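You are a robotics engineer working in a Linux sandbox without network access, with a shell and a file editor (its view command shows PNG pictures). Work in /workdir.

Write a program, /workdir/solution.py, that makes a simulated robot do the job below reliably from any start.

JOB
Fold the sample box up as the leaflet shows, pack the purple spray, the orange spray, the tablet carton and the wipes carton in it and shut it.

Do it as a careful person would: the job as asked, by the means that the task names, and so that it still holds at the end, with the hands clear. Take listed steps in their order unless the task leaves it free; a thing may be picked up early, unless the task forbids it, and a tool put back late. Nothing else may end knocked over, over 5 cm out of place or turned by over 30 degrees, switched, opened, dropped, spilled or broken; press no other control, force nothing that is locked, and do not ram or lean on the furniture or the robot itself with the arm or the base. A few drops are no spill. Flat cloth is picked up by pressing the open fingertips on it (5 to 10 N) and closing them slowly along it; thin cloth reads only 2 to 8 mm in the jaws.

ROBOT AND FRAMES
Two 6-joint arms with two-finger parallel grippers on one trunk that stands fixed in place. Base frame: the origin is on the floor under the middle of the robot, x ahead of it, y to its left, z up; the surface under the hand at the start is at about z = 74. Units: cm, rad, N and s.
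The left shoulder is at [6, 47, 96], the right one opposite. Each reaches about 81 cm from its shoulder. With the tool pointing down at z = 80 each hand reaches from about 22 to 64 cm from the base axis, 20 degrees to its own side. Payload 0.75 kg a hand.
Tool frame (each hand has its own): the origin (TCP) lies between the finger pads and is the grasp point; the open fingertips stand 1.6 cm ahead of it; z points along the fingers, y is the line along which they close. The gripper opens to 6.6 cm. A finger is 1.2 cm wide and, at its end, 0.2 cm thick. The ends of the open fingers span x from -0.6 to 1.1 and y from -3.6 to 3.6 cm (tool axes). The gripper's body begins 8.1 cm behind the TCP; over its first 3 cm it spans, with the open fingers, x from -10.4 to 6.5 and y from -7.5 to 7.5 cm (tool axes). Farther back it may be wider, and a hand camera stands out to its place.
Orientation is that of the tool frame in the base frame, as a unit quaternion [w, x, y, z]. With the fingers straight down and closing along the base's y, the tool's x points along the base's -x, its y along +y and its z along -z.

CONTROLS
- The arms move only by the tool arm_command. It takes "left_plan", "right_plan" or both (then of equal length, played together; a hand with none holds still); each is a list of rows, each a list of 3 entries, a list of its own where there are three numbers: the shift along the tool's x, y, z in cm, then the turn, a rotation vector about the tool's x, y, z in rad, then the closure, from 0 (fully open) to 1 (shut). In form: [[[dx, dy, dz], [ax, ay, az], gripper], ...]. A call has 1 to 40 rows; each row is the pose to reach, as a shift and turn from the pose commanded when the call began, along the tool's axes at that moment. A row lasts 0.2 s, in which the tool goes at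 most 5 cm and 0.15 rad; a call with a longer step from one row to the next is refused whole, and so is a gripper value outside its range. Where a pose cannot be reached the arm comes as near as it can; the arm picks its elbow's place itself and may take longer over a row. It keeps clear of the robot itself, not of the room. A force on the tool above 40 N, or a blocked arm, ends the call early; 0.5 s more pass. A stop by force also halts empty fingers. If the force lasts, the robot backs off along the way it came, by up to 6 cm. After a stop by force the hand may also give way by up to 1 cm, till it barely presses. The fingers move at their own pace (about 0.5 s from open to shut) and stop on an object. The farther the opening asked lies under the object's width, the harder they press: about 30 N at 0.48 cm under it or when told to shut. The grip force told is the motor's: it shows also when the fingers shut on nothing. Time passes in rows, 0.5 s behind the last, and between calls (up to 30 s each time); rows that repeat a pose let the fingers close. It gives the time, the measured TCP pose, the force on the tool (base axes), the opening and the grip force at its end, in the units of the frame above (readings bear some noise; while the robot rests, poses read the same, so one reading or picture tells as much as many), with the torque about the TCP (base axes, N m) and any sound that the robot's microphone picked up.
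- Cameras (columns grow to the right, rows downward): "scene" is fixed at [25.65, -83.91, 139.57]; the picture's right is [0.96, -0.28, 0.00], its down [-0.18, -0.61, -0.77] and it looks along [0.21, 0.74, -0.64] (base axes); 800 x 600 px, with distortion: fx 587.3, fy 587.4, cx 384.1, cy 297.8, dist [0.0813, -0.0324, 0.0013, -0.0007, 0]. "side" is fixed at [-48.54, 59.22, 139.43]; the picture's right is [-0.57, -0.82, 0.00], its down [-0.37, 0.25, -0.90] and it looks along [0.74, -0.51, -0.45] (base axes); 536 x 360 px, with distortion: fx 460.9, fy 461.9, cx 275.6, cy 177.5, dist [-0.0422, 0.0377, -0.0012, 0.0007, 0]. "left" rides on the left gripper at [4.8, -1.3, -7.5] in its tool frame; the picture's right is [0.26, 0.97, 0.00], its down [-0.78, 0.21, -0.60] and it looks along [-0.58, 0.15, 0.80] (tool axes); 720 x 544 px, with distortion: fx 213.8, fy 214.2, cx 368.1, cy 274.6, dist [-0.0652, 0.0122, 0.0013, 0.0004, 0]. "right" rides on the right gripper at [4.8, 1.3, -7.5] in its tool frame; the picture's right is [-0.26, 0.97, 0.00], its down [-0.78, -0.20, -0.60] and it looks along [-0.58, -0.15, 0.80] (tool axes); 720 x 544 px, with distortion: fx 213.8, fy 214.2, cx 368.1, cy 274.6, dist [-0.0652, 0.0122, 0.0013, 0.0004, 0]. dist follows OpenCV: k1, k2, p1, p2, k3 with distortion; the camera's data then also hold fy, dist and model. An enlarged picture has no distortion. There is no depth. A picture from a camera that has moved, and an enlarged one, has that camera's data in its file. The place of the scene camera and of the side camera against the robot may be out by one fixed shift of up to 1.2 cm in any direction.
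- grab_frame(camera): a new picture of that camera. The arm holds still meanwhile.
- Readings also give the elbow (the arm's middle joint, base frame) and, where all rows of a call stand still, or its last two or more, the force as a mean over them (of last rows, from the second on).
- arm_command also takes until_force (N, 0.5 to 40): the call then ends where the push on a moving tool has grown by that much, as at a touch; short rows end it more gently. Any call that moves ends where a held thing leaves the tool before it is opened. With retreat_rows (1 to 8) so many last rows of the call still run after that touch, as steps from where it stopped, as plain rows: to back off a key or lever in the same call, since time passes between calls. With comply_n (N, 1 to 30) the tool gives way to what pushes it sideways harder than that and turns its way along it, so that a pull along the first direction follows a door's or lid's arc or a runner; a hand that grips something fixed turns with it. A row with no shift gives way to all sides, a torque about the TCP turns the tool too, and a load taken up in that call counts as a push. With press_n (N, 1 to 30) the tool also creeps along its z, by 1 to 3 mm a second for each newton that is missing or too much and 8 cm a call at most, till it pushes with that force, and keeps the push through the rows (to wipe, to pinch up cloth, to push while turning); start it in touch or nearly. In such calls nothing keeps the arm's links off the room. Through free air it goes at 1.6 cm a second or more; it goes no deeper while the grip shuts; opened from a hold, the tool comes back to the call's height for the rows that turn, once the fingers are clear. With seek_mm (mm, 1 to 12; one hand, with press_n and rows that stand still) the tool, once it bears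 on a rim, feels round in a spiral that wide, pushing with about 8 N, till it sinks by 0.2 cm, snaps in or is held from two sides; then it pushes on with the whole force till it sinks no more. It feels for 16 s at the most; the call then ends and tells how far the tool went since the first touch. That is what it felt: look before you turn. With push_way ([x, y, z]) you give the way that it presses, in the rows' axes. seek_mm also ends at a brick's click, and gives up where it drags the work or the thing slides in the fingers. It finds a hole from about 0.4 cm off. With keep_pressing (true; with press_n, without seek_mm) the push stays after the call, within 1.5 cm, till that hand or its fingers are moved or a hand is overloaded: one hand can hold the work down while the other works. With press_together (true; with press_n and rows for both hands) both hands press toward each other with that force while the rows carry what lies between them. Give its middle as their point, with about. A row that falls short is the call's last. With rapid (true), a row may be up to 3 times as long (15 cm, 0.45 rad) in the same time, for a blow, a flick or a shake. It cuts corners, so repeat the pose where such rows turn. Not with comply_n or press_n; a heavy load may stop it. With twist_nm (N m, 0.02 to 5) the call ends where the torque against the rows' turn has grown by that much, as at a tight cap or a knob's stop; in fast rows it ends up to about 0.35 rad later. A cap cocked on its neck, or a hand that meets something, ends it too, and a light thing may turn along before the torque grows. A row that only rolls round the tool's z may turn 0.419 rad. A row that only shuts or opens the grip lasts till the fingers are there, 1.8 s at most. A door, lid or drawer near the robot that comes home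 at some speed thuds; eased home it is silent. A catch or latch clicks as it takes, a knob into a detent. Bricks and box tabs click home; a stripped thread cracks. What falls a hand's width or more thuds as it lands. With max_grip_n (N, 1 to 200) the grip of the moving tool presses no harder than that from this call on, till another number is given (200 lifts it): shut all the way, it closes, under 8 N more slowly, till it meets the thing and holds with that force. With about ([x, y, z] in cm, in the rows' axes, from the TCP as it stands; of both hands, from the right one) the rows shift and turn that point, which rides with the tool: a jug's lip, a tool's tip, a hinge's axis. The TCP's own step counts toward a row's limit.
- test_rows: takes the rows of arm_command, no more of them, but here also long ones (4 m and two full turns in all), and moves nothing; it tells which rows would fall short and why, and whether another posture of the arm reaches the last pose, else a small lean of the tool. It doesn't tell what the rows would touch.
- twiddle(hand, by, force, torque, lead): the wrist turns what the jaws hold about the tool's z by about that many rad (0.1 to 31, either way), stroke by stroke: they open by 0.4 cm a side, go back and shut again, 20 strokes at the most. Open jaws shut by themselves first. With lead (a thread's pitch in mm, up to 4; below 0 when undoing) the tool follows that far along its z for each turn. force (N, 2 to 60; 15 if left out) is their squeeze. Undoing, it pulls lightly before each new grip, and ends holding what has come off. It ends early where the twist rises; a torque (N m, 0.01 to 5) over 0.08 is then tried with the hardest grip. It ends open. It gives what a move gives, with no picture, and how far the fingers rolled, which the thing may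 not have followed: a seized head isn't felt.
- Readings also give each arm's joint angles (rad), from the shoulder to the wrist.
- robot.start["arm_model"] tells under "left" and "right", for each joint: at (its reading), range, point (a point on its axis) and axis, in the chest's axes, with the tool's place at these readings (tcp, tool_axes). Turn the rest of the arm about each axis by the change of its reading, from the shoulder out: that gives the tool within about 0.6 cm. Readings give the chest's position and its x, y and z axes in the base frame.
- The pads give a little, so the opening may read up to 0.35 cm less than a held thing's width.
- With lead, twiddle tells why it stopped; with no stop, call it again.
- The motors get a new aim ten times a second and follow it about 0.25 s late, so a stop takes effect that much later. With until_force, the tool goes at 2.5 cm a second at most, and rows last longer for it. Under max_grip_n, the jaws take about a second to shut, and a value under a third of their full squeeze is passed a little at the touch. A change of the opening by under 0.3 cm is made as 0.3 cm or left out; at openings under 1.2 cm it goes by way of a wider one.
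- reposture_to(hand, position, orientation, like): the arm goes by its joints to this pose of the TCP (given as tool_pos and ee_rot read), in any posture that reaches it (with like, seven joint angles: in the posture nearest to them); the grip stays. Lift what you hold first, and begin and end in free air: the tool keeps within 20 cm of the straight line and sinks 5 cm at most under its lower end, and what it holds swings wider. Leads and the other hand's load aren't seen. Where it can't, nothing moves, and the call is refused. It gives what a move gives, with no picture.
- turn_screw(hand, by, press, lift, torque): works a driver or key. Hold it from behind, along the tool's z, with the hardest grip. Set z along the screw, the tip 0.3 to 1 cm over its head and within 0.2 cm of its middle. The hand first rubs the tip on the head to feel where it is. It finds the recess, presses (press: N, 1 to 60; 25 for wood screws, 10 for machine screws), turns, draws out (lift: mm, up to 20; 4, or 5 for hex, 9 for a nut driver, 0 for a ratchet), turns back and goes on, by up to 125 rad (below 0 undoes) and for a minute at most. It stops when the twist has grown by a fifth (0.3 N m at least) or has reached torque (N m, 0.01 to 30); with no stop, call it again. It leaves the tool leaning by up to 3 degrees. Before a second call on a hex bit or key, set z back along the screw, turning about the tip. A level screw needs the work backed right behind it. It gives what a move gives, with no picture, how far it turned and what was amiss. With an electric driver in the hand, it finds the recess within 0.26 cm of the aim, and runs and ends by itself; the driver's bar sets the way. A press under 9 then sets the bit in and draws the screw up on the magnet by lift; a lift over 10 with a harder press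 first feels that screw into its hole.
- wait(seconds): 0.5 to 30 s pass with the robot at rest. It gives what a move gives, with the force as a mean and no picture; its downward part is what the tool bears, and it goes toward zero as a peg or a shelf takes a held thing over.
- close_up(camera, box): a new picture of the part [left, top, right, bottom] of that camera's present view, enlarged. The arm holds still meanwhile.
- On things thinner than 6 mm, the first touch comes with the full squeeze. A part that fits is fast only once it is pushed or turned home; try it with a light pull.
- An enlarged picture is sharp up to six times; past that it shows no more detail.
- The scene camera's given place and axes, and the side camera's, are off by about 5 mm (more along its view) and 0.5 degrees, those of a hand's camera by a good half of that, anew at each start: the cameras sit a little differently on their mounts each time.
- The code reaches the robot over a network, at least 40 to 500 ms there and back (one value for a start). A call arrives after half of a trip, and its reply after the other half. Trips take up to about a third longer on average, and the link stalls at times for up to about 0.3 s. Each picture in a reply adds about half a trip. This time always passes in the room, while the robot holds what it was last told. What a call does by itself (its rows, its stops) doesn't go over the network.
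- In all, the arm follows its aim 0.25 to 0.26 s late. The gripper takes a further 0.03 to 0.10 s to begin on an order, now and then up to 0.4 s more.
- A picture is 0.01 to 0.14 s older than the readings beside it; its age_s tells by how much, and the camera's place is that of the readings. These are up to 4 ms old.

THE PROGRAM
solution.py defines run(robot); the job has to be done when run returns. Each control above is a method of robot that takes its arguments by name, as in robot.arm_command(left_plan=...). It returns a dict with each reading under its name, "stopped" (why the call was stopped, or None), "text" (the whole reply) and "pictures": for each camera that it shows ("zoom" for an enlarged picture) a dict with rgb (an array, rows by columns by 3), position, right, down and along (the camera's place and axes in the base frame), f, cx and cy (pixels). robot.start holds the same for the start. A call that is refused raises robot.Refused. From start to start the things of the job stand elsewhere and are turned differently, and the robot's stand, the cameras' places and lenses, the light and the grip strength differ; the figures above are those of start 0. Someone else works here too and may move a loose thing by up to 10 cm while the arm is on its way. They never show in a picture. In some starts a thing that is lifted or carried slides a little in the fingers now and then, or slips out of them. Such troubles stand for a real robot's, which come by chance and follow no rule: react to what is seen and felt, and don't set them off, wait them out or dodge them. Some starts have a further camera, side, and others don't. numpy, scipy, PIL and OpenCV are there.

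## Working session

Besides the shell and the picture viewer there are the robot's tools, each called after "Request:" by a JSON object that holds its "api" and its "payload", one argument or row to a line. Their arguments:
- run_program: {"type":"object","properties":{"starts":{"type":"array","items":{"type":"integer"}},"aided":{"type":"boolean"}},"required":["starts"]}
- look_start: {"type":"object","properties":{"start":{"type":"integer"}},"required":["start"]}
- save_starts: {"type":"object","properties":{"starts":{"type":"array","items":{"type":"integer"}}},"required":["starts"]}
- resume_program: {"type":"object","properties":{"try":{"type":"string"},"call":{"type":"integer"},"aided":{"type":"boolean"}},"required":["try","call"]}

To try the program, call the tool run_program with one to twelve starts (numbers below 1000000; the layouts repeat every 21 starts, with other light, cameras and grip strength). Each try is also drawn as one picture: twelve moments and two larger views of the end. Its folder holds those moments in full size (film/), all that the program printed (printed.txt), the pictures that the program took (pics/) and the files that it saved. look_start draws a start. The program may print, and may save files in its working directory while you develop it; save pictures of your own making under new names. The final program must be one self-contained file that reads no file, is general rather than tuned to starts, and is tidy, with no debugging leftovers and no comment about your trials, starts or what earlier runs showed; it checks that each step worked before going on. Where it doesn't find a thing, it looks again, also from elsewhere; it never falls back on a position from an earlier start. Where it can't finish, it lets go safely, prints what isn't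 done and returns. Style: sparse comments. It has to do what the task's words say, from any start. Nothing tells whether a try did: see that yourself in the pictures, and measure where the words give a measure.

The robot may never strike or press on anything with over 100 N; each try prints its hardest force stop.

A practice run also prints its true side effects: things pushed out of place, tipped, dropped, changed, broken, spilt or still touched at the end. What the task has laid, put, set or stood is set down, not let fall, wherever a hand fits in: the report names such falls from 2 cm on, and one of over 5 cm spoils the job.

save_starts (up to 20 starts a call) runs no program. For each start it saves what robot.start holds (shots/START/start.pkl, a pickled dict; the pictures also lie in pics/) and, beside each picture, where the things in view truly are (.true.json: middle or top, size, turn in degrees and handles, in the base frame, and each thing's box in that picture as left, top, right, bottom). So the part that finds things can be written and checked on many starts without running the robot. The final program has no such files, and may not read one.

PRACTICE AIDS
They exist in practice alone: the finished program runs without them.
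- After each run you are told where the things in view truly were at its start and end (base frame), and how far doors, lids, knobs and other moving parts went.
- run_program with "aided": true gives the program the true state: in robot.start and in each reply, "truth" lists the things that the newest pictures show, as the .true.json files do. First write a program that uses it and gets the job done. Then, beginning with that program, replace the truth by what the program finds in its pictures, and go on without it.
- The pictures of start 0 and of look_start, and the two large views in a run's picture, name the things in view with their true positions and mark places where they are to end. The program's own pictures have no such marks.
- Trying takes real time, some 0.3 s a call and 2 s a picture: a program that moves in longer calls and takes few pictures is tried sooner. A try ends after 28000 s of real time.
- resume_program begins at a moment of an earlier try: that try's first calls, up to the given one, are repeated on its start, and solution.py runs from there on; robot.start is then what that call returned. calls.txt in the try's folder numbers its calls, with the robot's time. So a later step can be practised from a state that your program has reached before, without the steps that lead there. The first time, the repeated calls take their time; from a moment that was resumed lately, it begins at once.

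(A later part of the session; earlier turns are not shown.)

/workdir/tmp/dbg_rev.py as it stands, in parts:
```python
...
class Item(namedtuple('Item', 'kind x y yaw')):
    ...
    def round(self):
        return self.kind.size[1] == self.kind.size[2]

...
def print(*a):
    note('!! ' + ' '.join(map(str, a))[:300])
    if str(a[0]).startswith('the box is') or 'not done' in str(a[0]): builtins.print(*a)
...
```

```bash
cd /workdir; wc -l src/*; cat src/h_eyes.py
```

```text
    63 src/a_math.py
   228 src/b_arm.py
   167 src/c_box.py
   205 src/d_view.py
   121 src/e_goods.py
   260 src/f_plan.py
   320 src/g_moves.py
   322 src/h_eyes.py
   159 src/i_work.py
   315 src/j_fold.py
   300 src/k_pack.py
    26 src/l_job.py
  2486 total
# ---------------------------------------------------------------- looking

Sighting = namedtuple('Sighting', 'hand q R t weight')
ERRORS = np.repeat([0.05, 0.05, 0.6, 0.009, 0.3, 0.006], 3)
FLAT = np.full(len(CREASES), 0.01)
LINK = block((-4.5, 4.5), (-4.5, 4.5), (-4.5, 4.5))
STRIP = np.stack(np.meshgrid(np.arange(12, 44, 0.5), np.arange(-42, 26), [TABLE]), -1)[:, :, 0]


def matched(views, box, names=PANELS):
    """The length (pixels) of those panels' edges that is in view, and the share of it that the pictures bear out."""
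    panel, length, sharp = np.hstack([view.contour(box) for view in views])
    length = length * np.isin(panel, [list(PANELS).index(name) for name in names])
    return length.sum(), length @ (sharp > 0.35) / (length.sum() + 1)


def recognise(views, guess, changed):
    """The box as the pictures show it, and how unsure (cm or degrees) its x, y, yaw and folds remain."""
    loose = [3 + CREASES.index(name) for name in changed]
    spread = np.array([1.5, 1.5, 4] + [15 if name in changed else 2.5 if abs(guess.angles[name]) > 3 else 0.7 for name in CREASES])
    steps = np.diag([2.0, 2.0, 6.0] + [12.0] * len(CREASES))[[0, 1, 2] + loose]
    step = climb(lambda step: sum(view.cover(guess.stepped(step)) for view in views) - 120 * np.abs(step / spread).sum(),
                 0 * spread, steps, 3)[0]
    found = []
    for box in [guess] + [guess.stepped(step)] * bool(step.any()):
        tried = [copy.copy(view) for view in views]
        box = adjust(tried, box, spread)[0]
        for name in changed:
            box = max((box.folded({name: angle}) for angle in [box.angles[name], *range(-45 * ('ear' in name), 125, 3)]),
                      key=lambda box: sum(view.agreement(box) for view in tried) - 0.5 * abs(box.angles[name] - guess.angles[name]))
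        box, known = adjust(tried, box, spread, ((2.5, 1.8), (1.3, 1.0)))
        found.append((sum(view.agreement(box) for view in tried), box, known, tried))
    _, box, known, views = max(found, key=lambda entry: entry[0])
    doubt = np.sqrt(np.diag(np.linalg.inv(known + np.diag(priors(views, spread)))))[:len(spread)]
    if matched(views, box)[1] < 0.7:
        doubt[:3] = spread[:3]
    for name, index in zip(changed, loose):
        length, share = matched(views, box, [name, 'lid', 'flap', *WINGS] if name in ('back', 'lid') else [name])
        if length < 40 or share < 0.55:
            doubt[index] = spread[index]
    return box, doubt


def cast_about(views, guess, changed):
    """A fresh guess for a box that is far from where it was expected, or folded quite otherwise."""
    def cover(box):
        return sum(view.cover(box) * (np.linalg.norm(view.t - guess.origin) / view.f[0]) ** 2 for view in views)

    def moved(box):
        steps = itertools.product(range(-12, 13, 3), range(-12, 13, 3), range(-45, 46, 15))
        step = climb(lambda step: cover(box.stepped(step)), max(steps, key=lambda step: cover(box.stepped(step))), np.diag([2, 2, 8]), 2)[0]
        return box.stepped(step)

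    def refolded(box):
        for name in changed:
            names = [name] + [PANELS[name].parent] * (PANELS[name].parent in changed)
            box = max([box] + [box.folded(dict(zip(names, angles))) for angles in itertools.product(range(0, 106, 15), repeat=len(names))],
                      key=cover)
        return box

    return max((refolded(moved(guess)), moved(refolded(guess))), key=cover)


def register(view, blank):
    """Move a camera to where its picture of the flat blank puts it; returns what the picture tells, if it is a good one."""
    scale = np.repeat([1, 0.6 / np.linalg.norm(view.t - blank.origin)], 3)

    def score(change):
        moved = copy.copy(view)
        moved.move(*np.split(change * scale, 2))
        return moved.cover(blank) - 60 * change @ change

    view.move(*np.split(climb(score, np.zeros(6), np.eye(6), 2)[0] * scale, 2))
    view.slack = (1.0, scale[3])
    for _ in range(3):
        known = adjust([view], blank, np.r_[1e-3, 1e-3, 1e-3, FLAT])[1][-6:, -6:]
    length, share = matched([view], blank)
    note(f'   register {length:.0f} {share:.2f}') #DEBUG
    return known if length > 400 and share > 0.85 else None


def ground_in(view):
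    """Where on the strip before the robot a view shows something grey, and where that is light."""
    grey = view.free * (view.rgb[..., 0] - view.rgb[..., 2] < BROWN)
    return np.array([view.sample(image, view.pixels(STRIP)) for image in (grey, grey * (view.rgb.mean(2) > 0.5))])


def edge_of(ground):
    """The x at which the table begins; unlike a glint on the floor, it is light from every side."""
    grey, light = ground + 1e-3
    share = np.average(light / grey, axis=0, weights=np.minimum(grey, 3))
    return STRIP[0, 3 + np.argmax(np.convolve(share, np.repeat([1, -1], 3), 'valid')), 0]


class Eyes:
    """Calibrates the arms and cameras on the flat blank, then keeps track of the box and the goods."""

    def __init__(self, planner):
        self.plan, self.body, self.robot = planner, planner.body, planner.body.robot
        start = self.robot.start
        self.lens = start['pictures']
        self.white = {camera: white_of(picture) for camera, picture in self.lens.items()}
        self.fixed = {camera: (camera_axes(picture), np.array(picture['position'], float))
                      for camera, picture in self.lens.items() if camera not in HANDS}
        self.errors, self.mount, self.sightings, self.rest = {hand: 0 * ERRORS for hand in HANDS}, {}, [], {}
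        for hand in HANDS:
            R, picture = Rotation.from_quat(np.roll(start[hand + '_ee_rot'], -1)).as_matrix(), self.lens[hand]
            self.mount[hand] = R.T @ camera_axes(picture), np.subtract(picture['position'], start[hand + '_tool_pos']) @ R

    def camera(self, hand, q):
        """Where a hand's camera truly is at these joint readings."""
        (R, t), errors = self.mount[hand], self.errors[hand]
        place, axes = self.body.arm[hand].place(q)
        return axes @ turn(errors[15:]) @ R, place + axes @ (t + errors[12:15])

    def robot_parts(self, camera):
        parts = []
        for hand, arm in self.body.arm.items():
            pose, joints = self.body.pose(hand), arm.chain(arm.q)[3]
            parts += [part @ pose.R.T + pose.p for part in np.split(finger_corners(pose.w), 2) + HOUSING * (hand != camera)]
            parts += [np.vstack([joints[k] + LINK, joints[k + 1] + LINK]) for k in (1, 2) if hand != camera]
        return parts

    def view(self, camera, picture=None):
        picture = picture or self.robot.grab_frame(camera=camera)['pictures'][camera]
        if camera not in HANDS:
            return View(picture, self.white[camera], *self.fixed[camera], self.robot_parts(camera))
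        arm, tool = self.body.arm[camera], camera_axes(picture) @ self.mount[camera][0].T
        q = Arm(camera).solve(picture['position'] - tool @ self.mount[camera][1], tool)
        if np.abs(q - arm.q).max() < 0.1:
            arm.q = q
        return View(picture, self.white[camera], *self.camera(camera, arm.q), self.robot_parts(camera))

    def close_view(self, camera):
        """An enlarged view of the box."""
        lens, (R, t) = self.lens[camera], self.fixed.get(camera) or self.camera(camera, self.body.arm[camera].q)
        v = (self.plan.box.world(self.plan.box.points()) - t) @ R
        pixels = v[:, :2] / np.maximum(v[:, 2:], 1) * lens['f'] + [lens['cx'], lens['cy']]
        margin = 5 * lens['f'] / np.linalg.norm(v, axis=1).mean()
        low, high = np.clip([pixels.min(0) - margin, pixels.max(0) + margin], 0, lens['rgb'].shape[1::-1]).astype(int)
        if (high - low).min() < 40 or (high - low).max() > 450:
            return self.view(camera)
        return self.view(camera, self.robot.close_up(camera=camera, box=low.tolist() + high.tolist())['pictures']['zoom'])

    @staticmethod
    def find_blank(views):
        def score(place):
            return sum(view.cover(Box(*place)) * (np.linalg.norm(view.t - [40, 0, TABLE]) / view.f[0]) ** 2 for view in views)

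        seeds = sorted(itertools.product((34, 44, 54), (-24, -12, 0, 12), range(-180, 180, 30)), key=score)[-4:]
        place = max((climb(score, seed, np.diag([4, 4, 12])) for seed in seeds), key=lambda found: found[1])[0]
        for view in views:
            view.slack = (0.8, 0.01)
        box = adjust(views, Box(*place), np.r_[2, 2, 5, FLAT])[0]
        length, share = matched(views, box)
        return box if length > 350 and share > 0.7 else None

    def sight(self, hand):
        """Note where a picture of the flat blank puts the hand's camera, and now and then calibrate anew."""
        box, view = self.plan.box, self.view(hand)
        known = register(view, box)
        if known is not None:
            unsure = np.linalg.inv(known + np.diag(np.repeat([0.01, 10], 3))) + np.diag(np.repeat([0.02, 0.0006], 3) ** 2)
            self.sightings.append(Sighting(hand, self.body.arm[hand].q, box.R.T @ view.R, box.local(view.t),
                                           np.linalg.cholesky(np.linalg.inv(unsure)).T))
            if self.sighted(hand) in (1, 3, 6):
                self.settle()
        return view

    def sighted(self, hand):
        return sum(sighting.hand == hand for sighting in self.sightings)

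    def settle(self):
        """Fit the errors of both arms and cameras, and the blank's place, to all sightings."""
        def misfits(values):
            box, found = self.plan.home.stepped(values[:3] * 1.5), [values]
            for hand, errors in zip(HANDS, values[3:].reshape(2, -1) * ERRORS):
                self.errors[hand] = errors
                self.body.arm[hand].calibrate(errors)
            for hand, q, R, t, weight in self.sightings:
                axes, place = self.camera(hand, q)
                found.append(weight @ np.r_[place - box.world(t), cv2.Rodrigues(axes @ (box.R @ R).T)[0][:, 0]])
            self.plan.box = box
            return np.concatenate(found)

        start = np.concatenate([np.zeros(3)] + [self.errors[hand] / ERRORS for hand in HANDS])
        best = least_squares(misfits, start, loss='soft_l1', f_scale=2.0, max_nfev=40).x
        misfits(best)
        self.misfit = misfits(best) #DEBUG

    def lookouts(self, hand, count):
        """Poses over the blank that are as unlike each other as the arm's joints allow."""
        box, arm = self.plan.box, self.body.arm[hand]
        poses = [lifted(Pose(box.world((x, y, 0)) - R[:, 2] * 14, R), TABLE + 11)
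                 for x, y in itertools.product((-9, 9), (12, -3, -20)) for _, R in attitudes((0, 20, 38))]
        joints = arm.solve(np.array([pose.p for pose in poses]), np.array([pose.R for pose in poses]))
        fit = [k for k in np.flatnonzero(arm.at_ease(joints) & (np.abs(joints[:, 5]) < 2.4))
               if hand_corners(poses[k])[:, 0].min() > 15 and poses[k].p[0] > PLATFORM_X + 5 and self.plan.clears_room([poses[k]])]
        marks, chosen = joints * [3, 3, 3, 1.3, 2, 0.8], []
        while len(chosen) < min(count, len(fit)):
            chosen.append(max(fit, key=lambda k: np.linalg.norm(marks[k] - marks[chosen], axis=1).min(initial=99)))
        while chosen:
            nearest = min(chosen, key=lambda k: np.abs(joints[k] - arm.q).max())
            chosen.remove(nearest)
            yield poses[nearest]

    def visit(self, hand, pose):
        try:
            self.plan.travel(hand, pose)
        except Trouble as why:
            print(why)
            return False
        return True

    def survey(self):
        """Find the blank, calibrate the arms and the cameras on it and find the table's edge."""
        plan, ground = self.plan, 0
        plan.box = self.find_blank([self.view(camera, self.lens[camera]) for camera in self.fixed])
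        if not plan.box:
            for hand in HANDS:
                plan.park(hand)
            plan.box = self.find_blank([self.view(camera) for camera in self.lens])
        if not plan.box:
            raise Trouble('the flat box is not to be seen')
        plan.home = plan.box
        self.debug('home') #DEBUG
        for hand in HANDS:
            self.sight(hand)
            plan.park(hand)
            self.sight(hand)
        for hand in HANDS:
            ground += sum(ground_in(self.sight(hand)) for pose in self.lookouts(hand, 11) if self.visit(hand, pose))
            if self.sighted(hand) < 6:
                raise Trouble(f'the {hand} arm could not be calibrated')
            plan.park(hand)
        self.settle()
        plan.home = plan.box
        for camera in list(self.fixed):
            view = self.close_view(camera)
            if register(view, plan.box) is None:
                del self.fixed[camera]
            else:
                self.fixed[camera] = view.R, view.t
        plan.table_edge = edge_of(ground)

    def look(self, hand, changed=()):
        """Find the box anew, with more cameras and from elsewhere if need be; changed names creases that have been worked."""
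        needed = np.array([0.15, 0.15, 0.8] + [{'rim': 99, 'inner': 12}.get(name, 2.0) if name in changed else 99 for name in CREASES])
        guess = self.plan.box
        for afresh in (False, True):
            views, changed = [], [name for name in CREASES if name in changed or afresh and name == 'back' and 'lid' in changed]
            for view in self.fresh_views(hand) if afresh else self.views(hand):
                views.append(view.without(self.clutter()))
                if len(views) < (len(self.fixed) + 2 if afresh else 1 + bool(changed or self.body.load)):
                    continue
                if afresh:
                    guess = cast_about(views, self.plan.box, changed)
                box, doubt = recognise(views, guess, changed)
                if (doubt < needed * (1 + 2 * (len(views) > len(self.fixed) + 1))).all():
                    self.plan.box = box
                    return
        if (doubt > 3 * needed)[:3].any():
            raise Trouble('the box cannot be made out')
        self.plan.box = box

    def clutter(self):
        """The goods that are packed or held, whose edges could be taken for the box's."""
        return [item.points() for item in self.plan.contents()] + [
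            load * 1.2 @ self.body.pose(hand).R.T + self.body.pose(hand).p for hand, load in self.body.load.items()]

    def views(self, hand):
        view = self.view(hand)
        view.slack = (0.06, 0.002)
        yield view
        for camera in [*self.fixed, other(hand)]:
            yield self.close_view(camera)
        yield from self.views_from_above(hand, [self.plan.box.world((0, y, 0)) for y in (2, -10)])

    def fresh_views(self, hand):
        for one in (hand, other(hand)):
            self.plan.park(one)
        yield from (self.view(camera) for camera in (*self.fixed, *HANDS))
        yield from self.views_from_above(hand, [self.plan.box.world((0, y, 0)) for y in (2, -10)])

    def views_from_above(self, hand, targets):
        """A view of each target, each time with the hand turned another way."""
        plan, arm, taken = self.plan, self.body.arm[hand], []
        for target in targets:
            poses = [lifted(Pose(target - R[:, 2] * 20, R), TABLE + max(plan.box.top, 12) + 4) for _, R in attitudes((0, 25, 40))]
            joints = arm.solve(np.array([pose.p for pose in poses]), np.array([pose.R for pose in poses]))
            fit = [k for k in np.flatnonzero(arm.at_ease(joints)) if plan.clears_room([poses[k]])
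                   and all(angle_between(poses[k], pose) > 1.0 for pose in taken)]
            if fit:
                taken.append(poses[min(fit, key=lambda k: np.abs(joints[k] - arm.q).max() + 2 * poses[k].R[2, 2])])
                plan.make_way(hand, taken[-1])
                if self.visit(hand, taken[-1]):
                    yield self.view(hand)

    def note_goods(self, views):
        """Bring the goods that are not yet packed up to date, as far as these views show them."""
        plan = self.plan
        for kind in KINDS:
            item = None if kind in plan.packed else spot(views, kind)
            if item:
                plan.goods[kind] = item
                self.rest.setdefault(kind, item.ground() if item.round else NOTHING)
        plan.things = np.vstack([NOTHING, *self.rest.values(), *(item.ground() for item in plan.goods.values())])

    def watch_goods(self):
        self.note_goods([self.view(camera) for camera in [*list(self.fixed)[:1], HANDS[0]]])

    def locate(self, kind, hand):
        """Where that thing is now; it is looked for with every camera, and then from above."""
        views = itertools.chain((self.view(camera) for camera in (hand, *self.fixed, other(hand))),
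                                self.views_from_above(HANDS[0], [self.plan.box.origin] + [
                                    np.array([x, y, TABLE]) for x, y in ((36, 20), (54, 22), (66, 20), (52, 2), (34, 4))]))
        item = next(filter(None, (spot([view], kind) for view in views)), None)
        if not item:
            raise Trouble(f'the {kind.name} is not to be seen')
        return item
```

```bash
cd /workdir; cat src/d_view.py; cat runs/127_start195/calls.txt | head -30
```

```text
# ---------------------------------------------------------------- fitting shapes to pictures

BROWN, DARK, COARSE = 0.12, 0.42, 4
OFFSETS = np.arange(-12, 12.1, 0.75)
Edges = namedtuple('Edges', 'panel point way beside face crease')


def box_edges():
    """Points on both faces along the blank's cut edges and creases."""
    found = []
    for index, (name, panel) in enumerate(PANELS.items()):
        children = [child for child in PANELS.values() if child.parent == name]
        for a, b in zip(panel.outline, np.roll(panel.outline, -1, 0)):
            middle, count = (a + b) / 2, int(np.linalg.norm(b - a) / 0.55)
            if count < 3 or any(abs((middle - child.hinge) @ child.out) < 0.01 for child in children):
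                continue
            crease = abs((middle - panel.hinge) @ panel.out) < 0.01
            found += [(index, point + UP * face * CARD / 2, unit(b - a), np.cross(unit(b - a), UP), face, crease)
                      for point in np.linspace(a, b, count + 1)[1:-1] for face in (-1, 1)]
    return Edges(*map(np.array, zip(*found)))


def carries(crease, name):
    return name is not None and (name == crease or carries(crease, PANELS[name].parent))


EDGES = box_edges()
PARENTS = np.array([list(PANELS).index(panel.parent or 'floor') for panel in PANELS.values()])
CARRIED = np.array([[carries(crease, name) for crease in CREASES] for name in PANELS])
OUTLINES = {name: np.vstack([np.linspace(a, b, int(np.linalg.norm(b - a) / 4) + 1, endpoint=False)
                             for a, b in zip(panel.outline, np.roll(panel.outline, -1, 0))])
            for name, panel in PANELS.items()}
BORDERS = {name: ConvexHull(panel.outline[:, :2]).equations for name, panel in PANELS.items()}


def white_of(picture):
    rgb = picture['rgb'][::4, ::4].reshape(-1, 3).astype('f4')
    return np.median(rgb[rgb.sum(1) > np.percentile(rgb.sum(1), 85)], axis=0)


def camera_axes(picture):
    u, _, v = np.linalg.svd(np.column_stack([picture[axis] for axis in ('right', 'down', 'along')]))
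    return u @ v


class View:
    """A picture without its distortion and colour cast, and the place that it was taken from."""

    def __init__(self, picture, white, R, t, robot_parts=()):
        self.R, self.t, self.slack, self.shades = R, t, (0.15, 0.003), None
        self.f, self.c = np.array([picture['f'], picture.get('fy', picture['f'])]), np.array([picture['cx'], picture['cy']])
        K = np.array([[self.f[0], 0, self.c[0]], [0, self.f[1], self.c[1]], [0, 0, 1]])
        rgb = cv2.undistort(np.ascontiguousarray(picture['rgb']), K, np.array(picture.get('dist', [0.0] * 5)))
        rgb = cv2.GaussianBlur(rgb.astype('f4'), (0, 0), 0.7) / white
        self.rgb = rgb / max(np.percentile(rgb[::8, ::8].mean(2), 93), 0.5)
        light, brown = self.rgb.mean(2), self.rgb[..., 0] - self.rgb[..., 2]
        robot, grey = np.zeros(light.shape, 'u1'), np.ptp(self.rgb, axis=2) < BROWN
        for part in robot_parts:
            if ((part - t) @ R[:, 2]).max() > 3:
                cv2.fillConvexPoly(robot, cv2.convexHull(self.pixels(part).astype('i4')), 1)
        robot = cv2.morphologyEx(cv2.dilate(robot, np.ones((13, 13))) & (light < 0.62) & grey, cv2.MORPH_OPEN, np.ones((4, 4)))
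        self.free = cv2.erode(1 - robot.astype('f4'), np.ones((9, 9)), borderValue=0)
        self.lit = self.free * ((light > DARK) | (brown > BROWN))
        self.near_card = self.free * cv2.dilate((brown > BROWN).astype('f4'), np.ones((7, 7)))
        self.features = np.dstack([np.log(light + 0.1), 1.5 * brown])
        self.card = self.shrunk(np.clip((brown - BROWN) / 0.06, -1, 1) * self.lit)

    @staticmethod
    def shrunk(image):
        return cv2.resize(image.astype('f4'), None, fx=1 / COARSE, fy=1 / COARSE, interpolation=cv2.INTER_AREA)

    def without(self, things):
        """The view with those things, each given by its points, blanked out."""
        view, mask = copy.copy(self), np.ones_like(self.free)
        for points in things:
            if ((points - self.t) @ self.R[:, 2]).min() > 2:
                cv2.fillConvexPoly(mask, cv2.convexHull(self.pixels(points).astype('i4')), 0)
        mask = cv2.erode(mask, np.ones((11, 11)))
        view.free, view.lit, view.near_card = self.free * mask, self.lit * mask, self.near_card * mask
        view.card = self.card * self.shrunk(mask)
        return view

    def pixels(self, points):
        v = (points - self.t) @ self.R
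        return np.clip(v[..., :2] / np.maximum(v[..., 2:], 0.5) * self.f + self.c, -9000, 9000)

    @staticmethod
    def sample(image, pixels):
        return cv2.remap(image, np.atleast_3d(pixels).astype('f4'), None, cv2.INTER_LINEAR)

    def silhouette(self, polygons):
        mask = np.zeros(self.card.shape, 'u1')
        corners = (((self.pixels(np.vstack(polygons)) + 0.5) / COARSE - 0.5) * 16).astype('i4')
        for polygon in np.split(corners, np.cumsum([len(polygon) for polygon in polygons])[:-1]):
            cv2.fillPoly(mask, [polygon], 1, shift=4)
        return mask > 0

    def cover(self, box):
        """How many more pixels of card than of other things lie within the box's silhouette."""
        return self.card[self.silhouette([box.world(box.at(name, OUTLINES[name])) for name in PANELS])].sum() * COARSE ** 2

    def visible(self, box):
        """(indices, points, directions) of the edge points that face the camera and are not hidden."""
        turns, shifts = map(np.array, zip(*(box.frames[name] for name in PANELS)))
        angles, eye = np.array([0] + [box.angles[name] for name in CREASES])[EDGES.panel], box.local(self.t)
        mitre = EDGES.crease * np.tan(np.radians(np.minimum(angles, 110)) / 2) * np.where(EDGES.face > 0, -CARD / 2, CARD / 4)
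        R = turns[EDGES.panel]
        points = np.einsum('nij,nj->ni', R, EDGES.point + EDGES.beside * mitre[:, None]) + shifts[EDGES.panel]
        rays = eye - points
        rays, far = rays / np.linalg.norm(rays, axis=1)[:, None], np.linalg.norm(rays, axis=1)
        first = (R[:, :, 2] * rays).sum(1) * EDGES.face
        second = np.where(EDGES.crease, (turns[PARENTS[EDGES.panel], :, 2] * rays).sum(1) * EDGES.face,
                          np.einsum('nij,nj,ni->n', R, EDGES.beside, rays))
        facing = np.where(EDGES.crease & (EDGES.face > 0), np.minimum(first, second), np.maximum(first, second))
        seen = (facing > 0.05) & ~(EDGES.crease & (angles < 20)) & ((box.world(points) - self.t) @ self.R[:, 2] > 4)
        seen &= self.sample(self.free, self.pixels(box.world(points))[None])[0] > 0.5
        which = np.flatnonzero(seen)
        for index, name in enumerate(PANELS):
            start, way = (points[which] - shifts[index]) @ turns[index], rays[which] @ turns[index]
            length = (CARD / 2 - start[:, 2]) / (way[:, 2] + 1e-9)
            outside = ((start + way * length[:, None])[:, :2] @ BORDERS[name][:, :2].T + BORDERS[name][:, 2]).max(1)
            which = which[(outside > 0.1) | (length < 0.1) | (length > far[which]) | (EDGES.panel[which] == index)]
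        return which, box.world(points[which]), np.einsum('nij,nj->ni', R[which], EDGES.way[which]) @ box.R.T

    def profiles(self, points, ways, offsets=OFFSETS):
        """How sharply the picture changes across each edge, and how many pixels the edge moves when its point does."""
        line = np.cross(points - self.t, ways) @ self.R
        line /= np.linalg.norm(line[:, :2], axis=1)[:, None] + 1e-9
        across, pixels = line[:, None, :2], self.pixels(points)[:, None] + offsets[:, None] * line[:, None, :2]
        along = across[..., ::-1] * [1.2, -1.2]
        change = sum(self.sample(self.features, pixels + along * k + across * d) * d for k in (-1, 1) for d in (-0.9, 0.9))
        change = (change ** 2).sum(2)
        return (change / (change + 0.12 ** 2) * self.sample(self.near_card, pixels),
                line @ self.R.T * (self.f[0] / ((points - self.t) @ self.R[:, 2]))[:, None])

    def contour(self, box):
        """(panel, length in pixels, how sharp it is in the picture) for each piece of edge that is lit and in view."""
        which, points, ways = self.visible(box)
        if not len(which):
            return np.zeros((3, 0), int)
        lit = self.sample(cv2.blur(self.lit, (7, 7)), self.pixels(points)[None])[0] > 0.1
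        length = np.linalg.norm(self.pixels(points + ways * 0.55) - self.pixels(points), axis=1)
        return EDGES.panel[which], np.minimum(length, 8) * lit, self.profiles(points, ways, np.array([-1.0, 0, 1]))[0].mean(1)

    def agreement(self, box):
        _, length, sharp = self.contour(box)
        return length @ (sharp - 0.35) + self.cover(box) / 8

    def move(self, shift, spin):
        self.t, self.R = self.t + shift, turn(spin) @ self.R


def climb(score, start, steps, halvings=4):
    """The values near start with the highest score."""
    values, best = np.array(start, float), score(start)
    for size in 0.5 ** np.arange(halvings + 1):
        better = True
        while better:
            better = False
            for step in np.vstack([steps, np.negative(steps)]) * size:
                while (value := score(values + step)) > best:
                    values, best, better = values + step, value, True
    return values, best


def priors(views, spread):
    return 1 / np.concatenate([spread] + [np.repeat(view.slack, 3) for view in views]) ** 2


def adjust(views, box, spread, widths=((5, 3.5), (2.5, 1.8), (1.3, 1.0))):
    """Bring the box's edges onto those in the pictures, each camera giving way by its slack (cm, rad).

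    spread tells how unsure x, y, yaw and the folds are. Returns the box and what the pictures tell (an inverse covariance).
    """
    prior = priors(views, spread)
    total, size = np.zeros(len(prior)), len(spread)
    for stage in widths:
        axes, hinges = np.transpose([(box.R @ box.frames[name][0] @ np.cross(PANELS[name].out, UP),
                                      box.world(box.at(name, PANELS[name].hinge))) for name in CREASES], (1, 0, 2))
        J, sharp, weight = np.zeros((0, len(prior))), np.zeros((0, len(OFFSETS))), np.zeros(0)
        for k, view in enumerate(views):
            which, points, ways = view.visible(box)
            if not len(which):
                continue
            profiles, pull = view.profiles(points, ways)
            rows = np.zeros((len(which), len(prior)))
            rows[:, :2], rows[:, 2] = pull[:, :2], np.radians(np.cross(points - box.origin, pull)[:, 2])
            rows[:, 3:size] = np.radians((np.cross(points[:, None] - hinges, pull[:, None]) * axes).sum(2)) * CARRIED[EDGES.panel[which]]
            rows[:, size + 6 * k:size + 6 * k + 6] = -np.hstack([pull, np.cross(points - view.t, pull)])
            J, sharp = np.vstack([J, rows]), np.vstack([sharp, profiles ** 2])
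            weight = np.append(weight, 0.15 / (0.5 ** 2 + 0.06 ** 2 * (pull ** 2).sum(1)))
        step = np.zeros(len(prior))
        for width in np.repeat(stage, 5):
            near = sharp * np.exp(-0.5 * ((OFFSETS - (J @ step)[:, None]) / width) ** 2)
            mass = near.sum(1) + 1e-9
            trust = weight * mass / (mass + 0.8)
            known = J.T @ (J * trust[:, None])
            step = np.linalg.solve(known + np.diag(prior), J.T @ (trust * (near @ OFFSETS) / mass) - prior * total)
        total += step
        box = box.stepped(step[:size])
        for view, change in zip(views, step[size:].reshape(-1, 6)):
            view.move(change[:3], change[3:])
    return box, known


1 0.7 s grab_frame
2 2.1 s reposture_to
3 2.5 s test_rows
4 5.6 s arm_command
5 6.0 s grab_frame
6 6.8 s grab_frame
7 8.3 s reposture_to
8 8.7 s test_rows
9 13.1 s arm_command
10 13.4 s grab_frame
11 15.0 s reposture_to
12 15.4 s test_rows
13 18.5 s arm_command
14 18.9 s grab_frame
15 20.4 s reposture_to
16 20.8 s test_rows
17 23.5 s arm_command
18 23.9 s grab_frame
19 25.4 s reposture_to
20 25.8 s test_rows
21 30.1 s arm_command
22 30.5 s grab_frame
23 32.0 s reposture_to
24 32.4 s test_rows
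25 35.9 s arm_command
26 36.3 s grab_frame
27 37.8 s reposture_to
28 38.2 s test_rows
29 41.7 s arm_command
30 42.1 s grab_frame
```

View /workdir/runs/127_start195/pics/000_left.png

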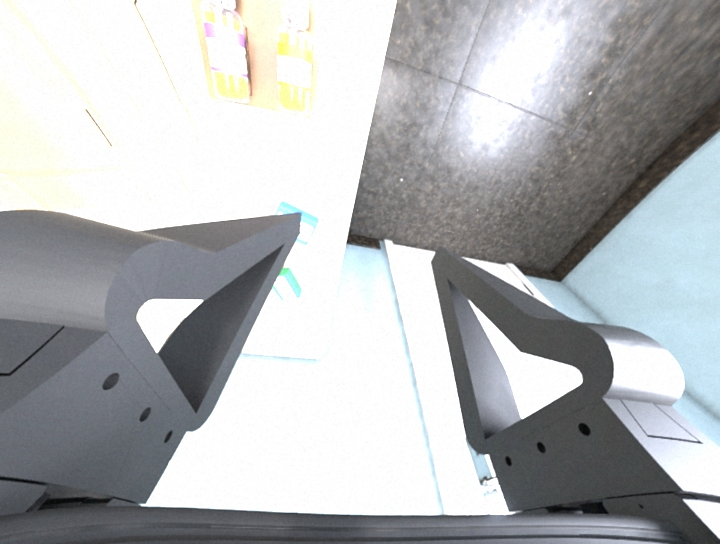

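View /workdir/runs/127_start195/pics/027_left.png

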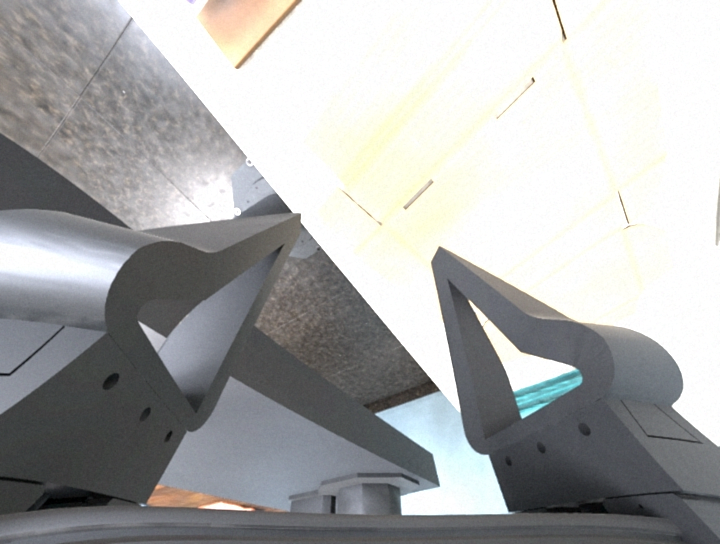

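```bash
cd /workdir; python3 - <<'E'
from PIL import Image
import numpy as np
d='runs/127_start195/pics/'
names=['000_scene','000_side','000_right','012_right','001_left','006_left','017_left','037_left','052_left']
W=Image.new('RGB',(3*560,3*420))
for i,n in enumerate(names):
    im=Image.open(d+n+'.png').convert('RGB').resize((560,420))
    W.paste(im,((i%3)*560,(i//3)*420))
W.save('tmp/m.png')
E
cat runs/127_start195/pics/027_left.json; ls runs | wc -l; ls runs | sed 's/.*start//' | sort -un | tr '\n' ' '
```

```text
{"position": [38.76, 6.2, 95.19], "right": [0.8627, -0.5057, -0.0036], "down": [-0.405, -0.6952, 0.5939], "along": [-0.3028, -0.5109, -0.8045], "f": 213.8, "cx": 368.1, "cy": 274.6, "fy": 214.2, "dist": [-0.0652, 0.0122, 0.0013, 0.0004, 0], "model": "radial", "age_s": 0.056}272
0 1 2 3 4 5 6 9 11 13 14 16 19 20 21 22 23 24 25 26 27 28 29 30 31 32 33 34 35 36 37 38 39 40 42 43 44 45 46 47 48 49 50 51 52 53 54 55 56 57 58 59 60 61 63 64 65 66 67 68 69 70 71 72 73 74 75 76 77 78 79 80 81 82 84 85 86 87 88 89 90 91 92 93 94 95 96 97 98 99 100 101 102 103 105 106 107 108 109 110 111 112 113 114 115 116 117 118 119 121 124 126 127 128 129 130 131 132 133 134 135 136 137 138 139 140 141 142 143 144 145 146 149 153 158 166 174 195 
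```

View /workdir/tmp/m.png

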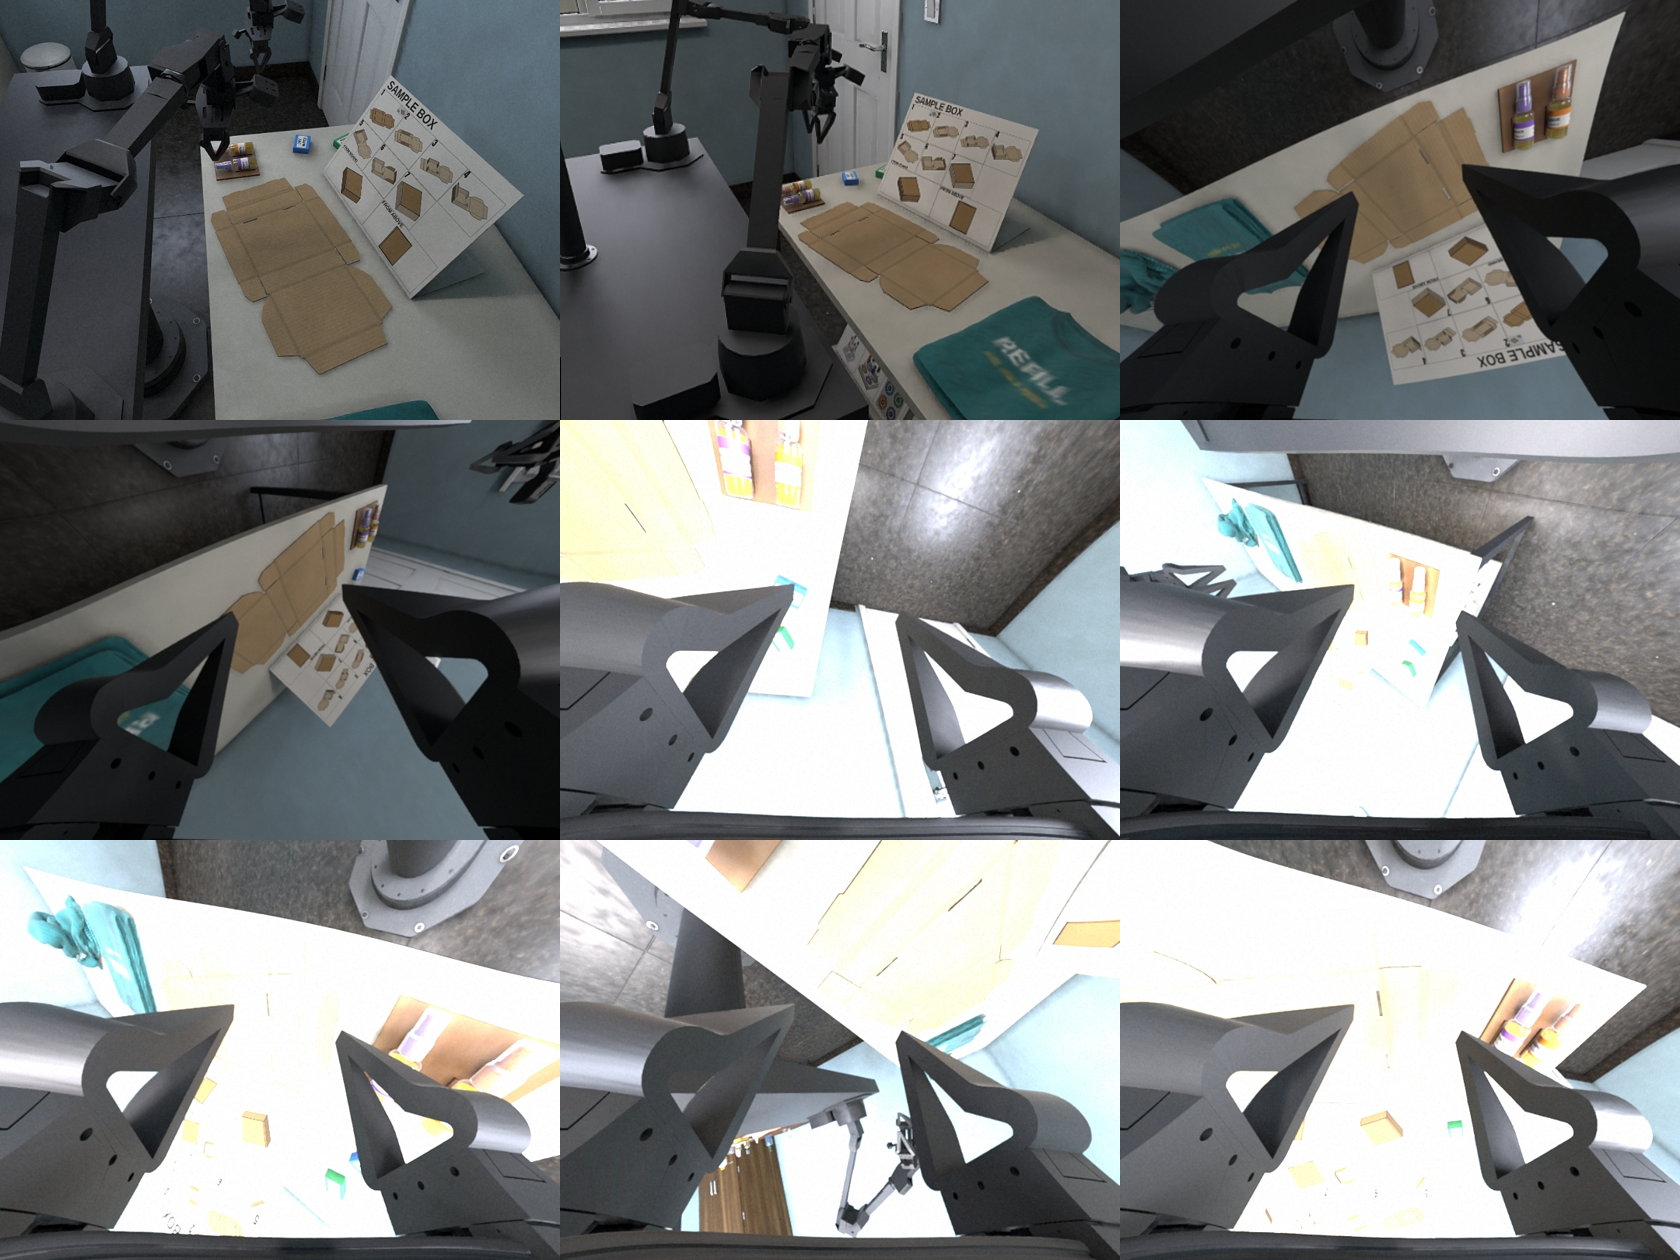

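```bash
cd /workdir; cat > tmp/expo.py <<'E'
from PIL import Image
import numpy as np, glob, os, re
seen={}
for d in sorted(glob.glob('runs/*_start*')):
    n=int(d.split('start')[1].split('_')[0]) if re.match(r'.*start\d+',d) else None
    if n in seen or not os.path.exists(d+'/pics/000_left.png'): continue
    row=[]
    for c in ('left','right','scene','side'):
        f=f'{d}/pics/000_{c}.png'
        if not os.path.exists(f): row.append((0,0,0)); continue
        a=np.asarray(Image.open(f).convert('RGB')).reshape(-1,3).astype(float)
        w=np.median(a[a.sum(1)>=np.percentile(a.sum(1),85)],axis=0)
        row.append((w.mean(),(a.min(1)>245).mean(),a.mean()))
    seen[n]=row
for k,c in enumerate(('left','right','scene','side')):
    r=sorted(seen,key=lambda n:-seen[n][k][0])
    print(c,' '.join(f'{n}(L{n%21}):{seen[n][k][0]:.0f}/{seen[n][k][1]:.2f}/{seen[n][k][2]:.0f}' for n in r[:14]))
    r=[n for n in r if seen[n][k][0]>0]
    print('   low',' '.join(f'{n}(L{n%21}):{seen[n][k][0]:.0f}' for n in r[-6:]), 'median',np.median([seen[n][k][0] for n in r]))
print(len(seen))
for n in sorted(seen):
    if n%21==6: print(n,np.round(seen[n],2).tolist())
E
python3 tmp/expo.py
```

```text
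left 195(L6):255/0.37/182 174(L6):201/0.00/97 6(L6):201/0.00/95 144(L18):198/0.00/93 96(L12):198/0.00/103 80(L17):197/0.00/106 109(L4):196/0.00/96 111(L6):194/0.00/99 76(L13):194/0.00/94 38(L17):193/0.00/95 116(L11):193/0.00/93 13(L13):192/0.00/95 30(L9):192/0.00/103 140(L14):191/0.00/93
   low 141(L15):140 135(L9):139 36(L15):137 84(L0):135 59(L17):126 158(L11):85 median 169.16666666666666
right 64(L1):252/0.08/126 49(L7):206/0.00/102 39(L18):202/0.00/107 91(L7):201/0.00/95 5(L5):201/0.00/90 47(L5):196/0.00/84 60(L18):196/0.00/107 40(L19):195/0.00/91 76(L13):195/0.00/93 57(L15):194/0.00/99 31(L10):192/0.00/93 111(L6):191/0.00/85 32(L11):191/0.00/94 100(L16):190/0.00/79
   low 52(L10):141 22(L1):140 134(L8):140 95(L11):139 140(L14):128 77(L14):127 median 172.16666666666669
scene 40(L19):188/0.00/100 103(L19):184/0.00/99 39(L18):183/0.00/110 22(L1):182/0.00/104 24(L3):181/0.00/100 114(L9):181/0.00/95 28(L7):181/0.00/101 70(L7):181/0.00/95 145(L19):181/0.00/99 130(L4):180/0.00/98 9(L9):178/0.00/103 51(L9):178/0.00/105 66(L3):178/0.00/97 113(L8):178/0.00/104
   low 131(L5):135 144(L18):134 31(L10):133 82(L19):132 43(L1):131 0(L0):126 median 154.83333333333331
side 130(L4):193/0.00/115 174(L6):189/0.00/106 54(L12):189/0.00/104 28(L7):188/0.00/104 110(L5):184/0.00/106 99(L15):183/0.00/108 65(L2):182/0.01/99 40(L19):180/0.00/111 126(L0):180/0.00/104 81(L18):179/0.00/113 39(L18):177/0.00/101 42(L0):177/0.00/100 105(L0):175/0.00/97 38(L17):175/0.00/99
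   low 79(L16):132 138(L12):128 111(L6):121 24(L3):121 20(L20):119 131(L5):118 median 153.0
138
6 [[200.67, 0.0, 94.71], [162.0, 0.0, 76.81], [152.33, 0.0, 93.55], [162.33, 0.0, 97.2]]
27 [[189.67, 0.0, 97.2], [163.0, 0.0, 69.08], [146.67, 0.0, 88.62], [145.67, 0.0, 80.04]]
48 [[182.0, 0.0, 90.11], [159.67, 0.0, 70.43], [164.67, 0.0, 101.3], [144.33, 0.0, 80.94]]
69 [[161.0, 0.0, 77.89], [158.0, 0.0, 69.38], [146.33, 0.0, 91.35], [156.0, 0.0, 91.83]]
90 [[163.33, 0.0, 77.89], [166.67, 0.0, 73.57], [145.67, 0.0, 89.26], [157.33, 0.0, 92.02]]
111 [[194.33, 0.0, 98.83], [191.0, 0.0, 85.22], [150.67, 0.0, 92.2], [121.0, 0.0, 68.81]]
132 [[162.33, 0.0, 80.33], [173.33, 0.0, 74.45], [156.33, 0.0, 91.04], [139.33, 0.0, 79.77]]
153 [[186.67, 0.0, 92.93], [158.33, 0.0, 72.0], [146.33, 0.0, 86.39], [155.0, 0.0, 93.3]]
174 [[201.0, 0.0, 96.61], [176.0, 0.0, 81.4], [148.67, 0.0, 91.19], [189.0, 0.0, 106.03]]
195 [[255.0, 0.37, 181.73], [147.33, 0.0, 65.26], [138.33, 0.0, 82.95], [138.67, 0.0, 83.11]]
```

Request:
{"api": "save_starts", "payload": {
  "starts": [1014,1035,1056,1077,1098,1119,1140,1161,1182,1203,1009,1030,1051,1072,1093,1114,1019,1040,1061,1082]
}}

```text
shots/1014: start.pkl, pics/000_scene.true.json, pics/000_right.true.json, pics/000_left.true.json, pics/000_side.true.json
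shots/1035: start.pkl, pics/000_scene.true.json, pics/000_right.true.json, pics/000_left.true.json, pics/000_side.true.json
shots/1056: start.pkl, pics/000_scene.true.json, pics/000_right.true.json, pics/000_left.true.json, pics/000_side.true.json
shots/1077: start.pkl, pics/000_scene.true.json, pics/000_right.true.json, pics/000_left.true.json, pics/000_side.true.json
shots/1098: start.pkl, pics/000_scene.true.json, pics/000_right.true.json, pics/000_left.true.json, pics/000_side.true.json
shots/1119: start.pkl, pics/000_scene.true.json, pics/000_right.true.json, pics/000_left.true.json, pics/000_side.true.json
shots/1140: start.pkl, pics/000_scene.true.json, pics/000_right.true.json, pics/000_left.true.json, pics/000_side.true.json
shots/1161: start.pkl, pics/000_scene.true.json, pics/000_right.true.json, pics/000_left.true.json, pics/000_side.true.json
shots/1182: start.pkl, pics/000_scene.true.json, pics/000_right.true.json, pics/000_left.true.json, pics/000_side.true.json
shots/1203: start.pkl, pics/000_scene.true.json, pics/000_right.true.json, pics/000_left.true.json, pics/000_side.true.json
shots/1009: start.pkl, pics/000_scene.true.json, pics/000_right.true.json, pics/000_left.true.json, pics/000_side.true.json
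shots/1030: start.pkl, pics/000_scene.true.json, pics/000_right.true.json, pics/000_left.true.json, pics/000_side.true.json
shots/1051: start.pkl, pics/000_scene.true.json, pics/000_right.true.json, pics/000_left.true.json, pics/000_side.true.json
shots/1072: start.pkl, pics/000_scene.true.json, pics/000_right.true.json, pics/000_left.true.json, pics/000_side.true.json
shots/1093: start.pkl, pics/000_scene.true.json, pics/000_right.true.json, pics/000_left.true.json, pics/000_side.true.json
shots/1114: start.pkl, pics/000_scene.true.json, pics/000_right.true.json, pics/000_left.true.json, pics/000_side.true.json
shots/1019: start.pkl, pics/000_scene.true.json, pics/000_right.true.json, pics/000_left.true.json, pics/000_side.true.json
shots/1040: start.pkl, pics/000_scene.true.json, pics/000_right.true.json, pics/000_left.true.json, pics/000_side.true.json
shots/1061: start.pkl, pics/000_scene.true.json, pics/000_right.true.json, pics/000_left.true.json, pics/000_side.true.json
shots/1082: start.pkl, pics/000_scene.true.json, pics/000_right.true.json, pics/000_left.true.json, pics/000_side.true.json
```

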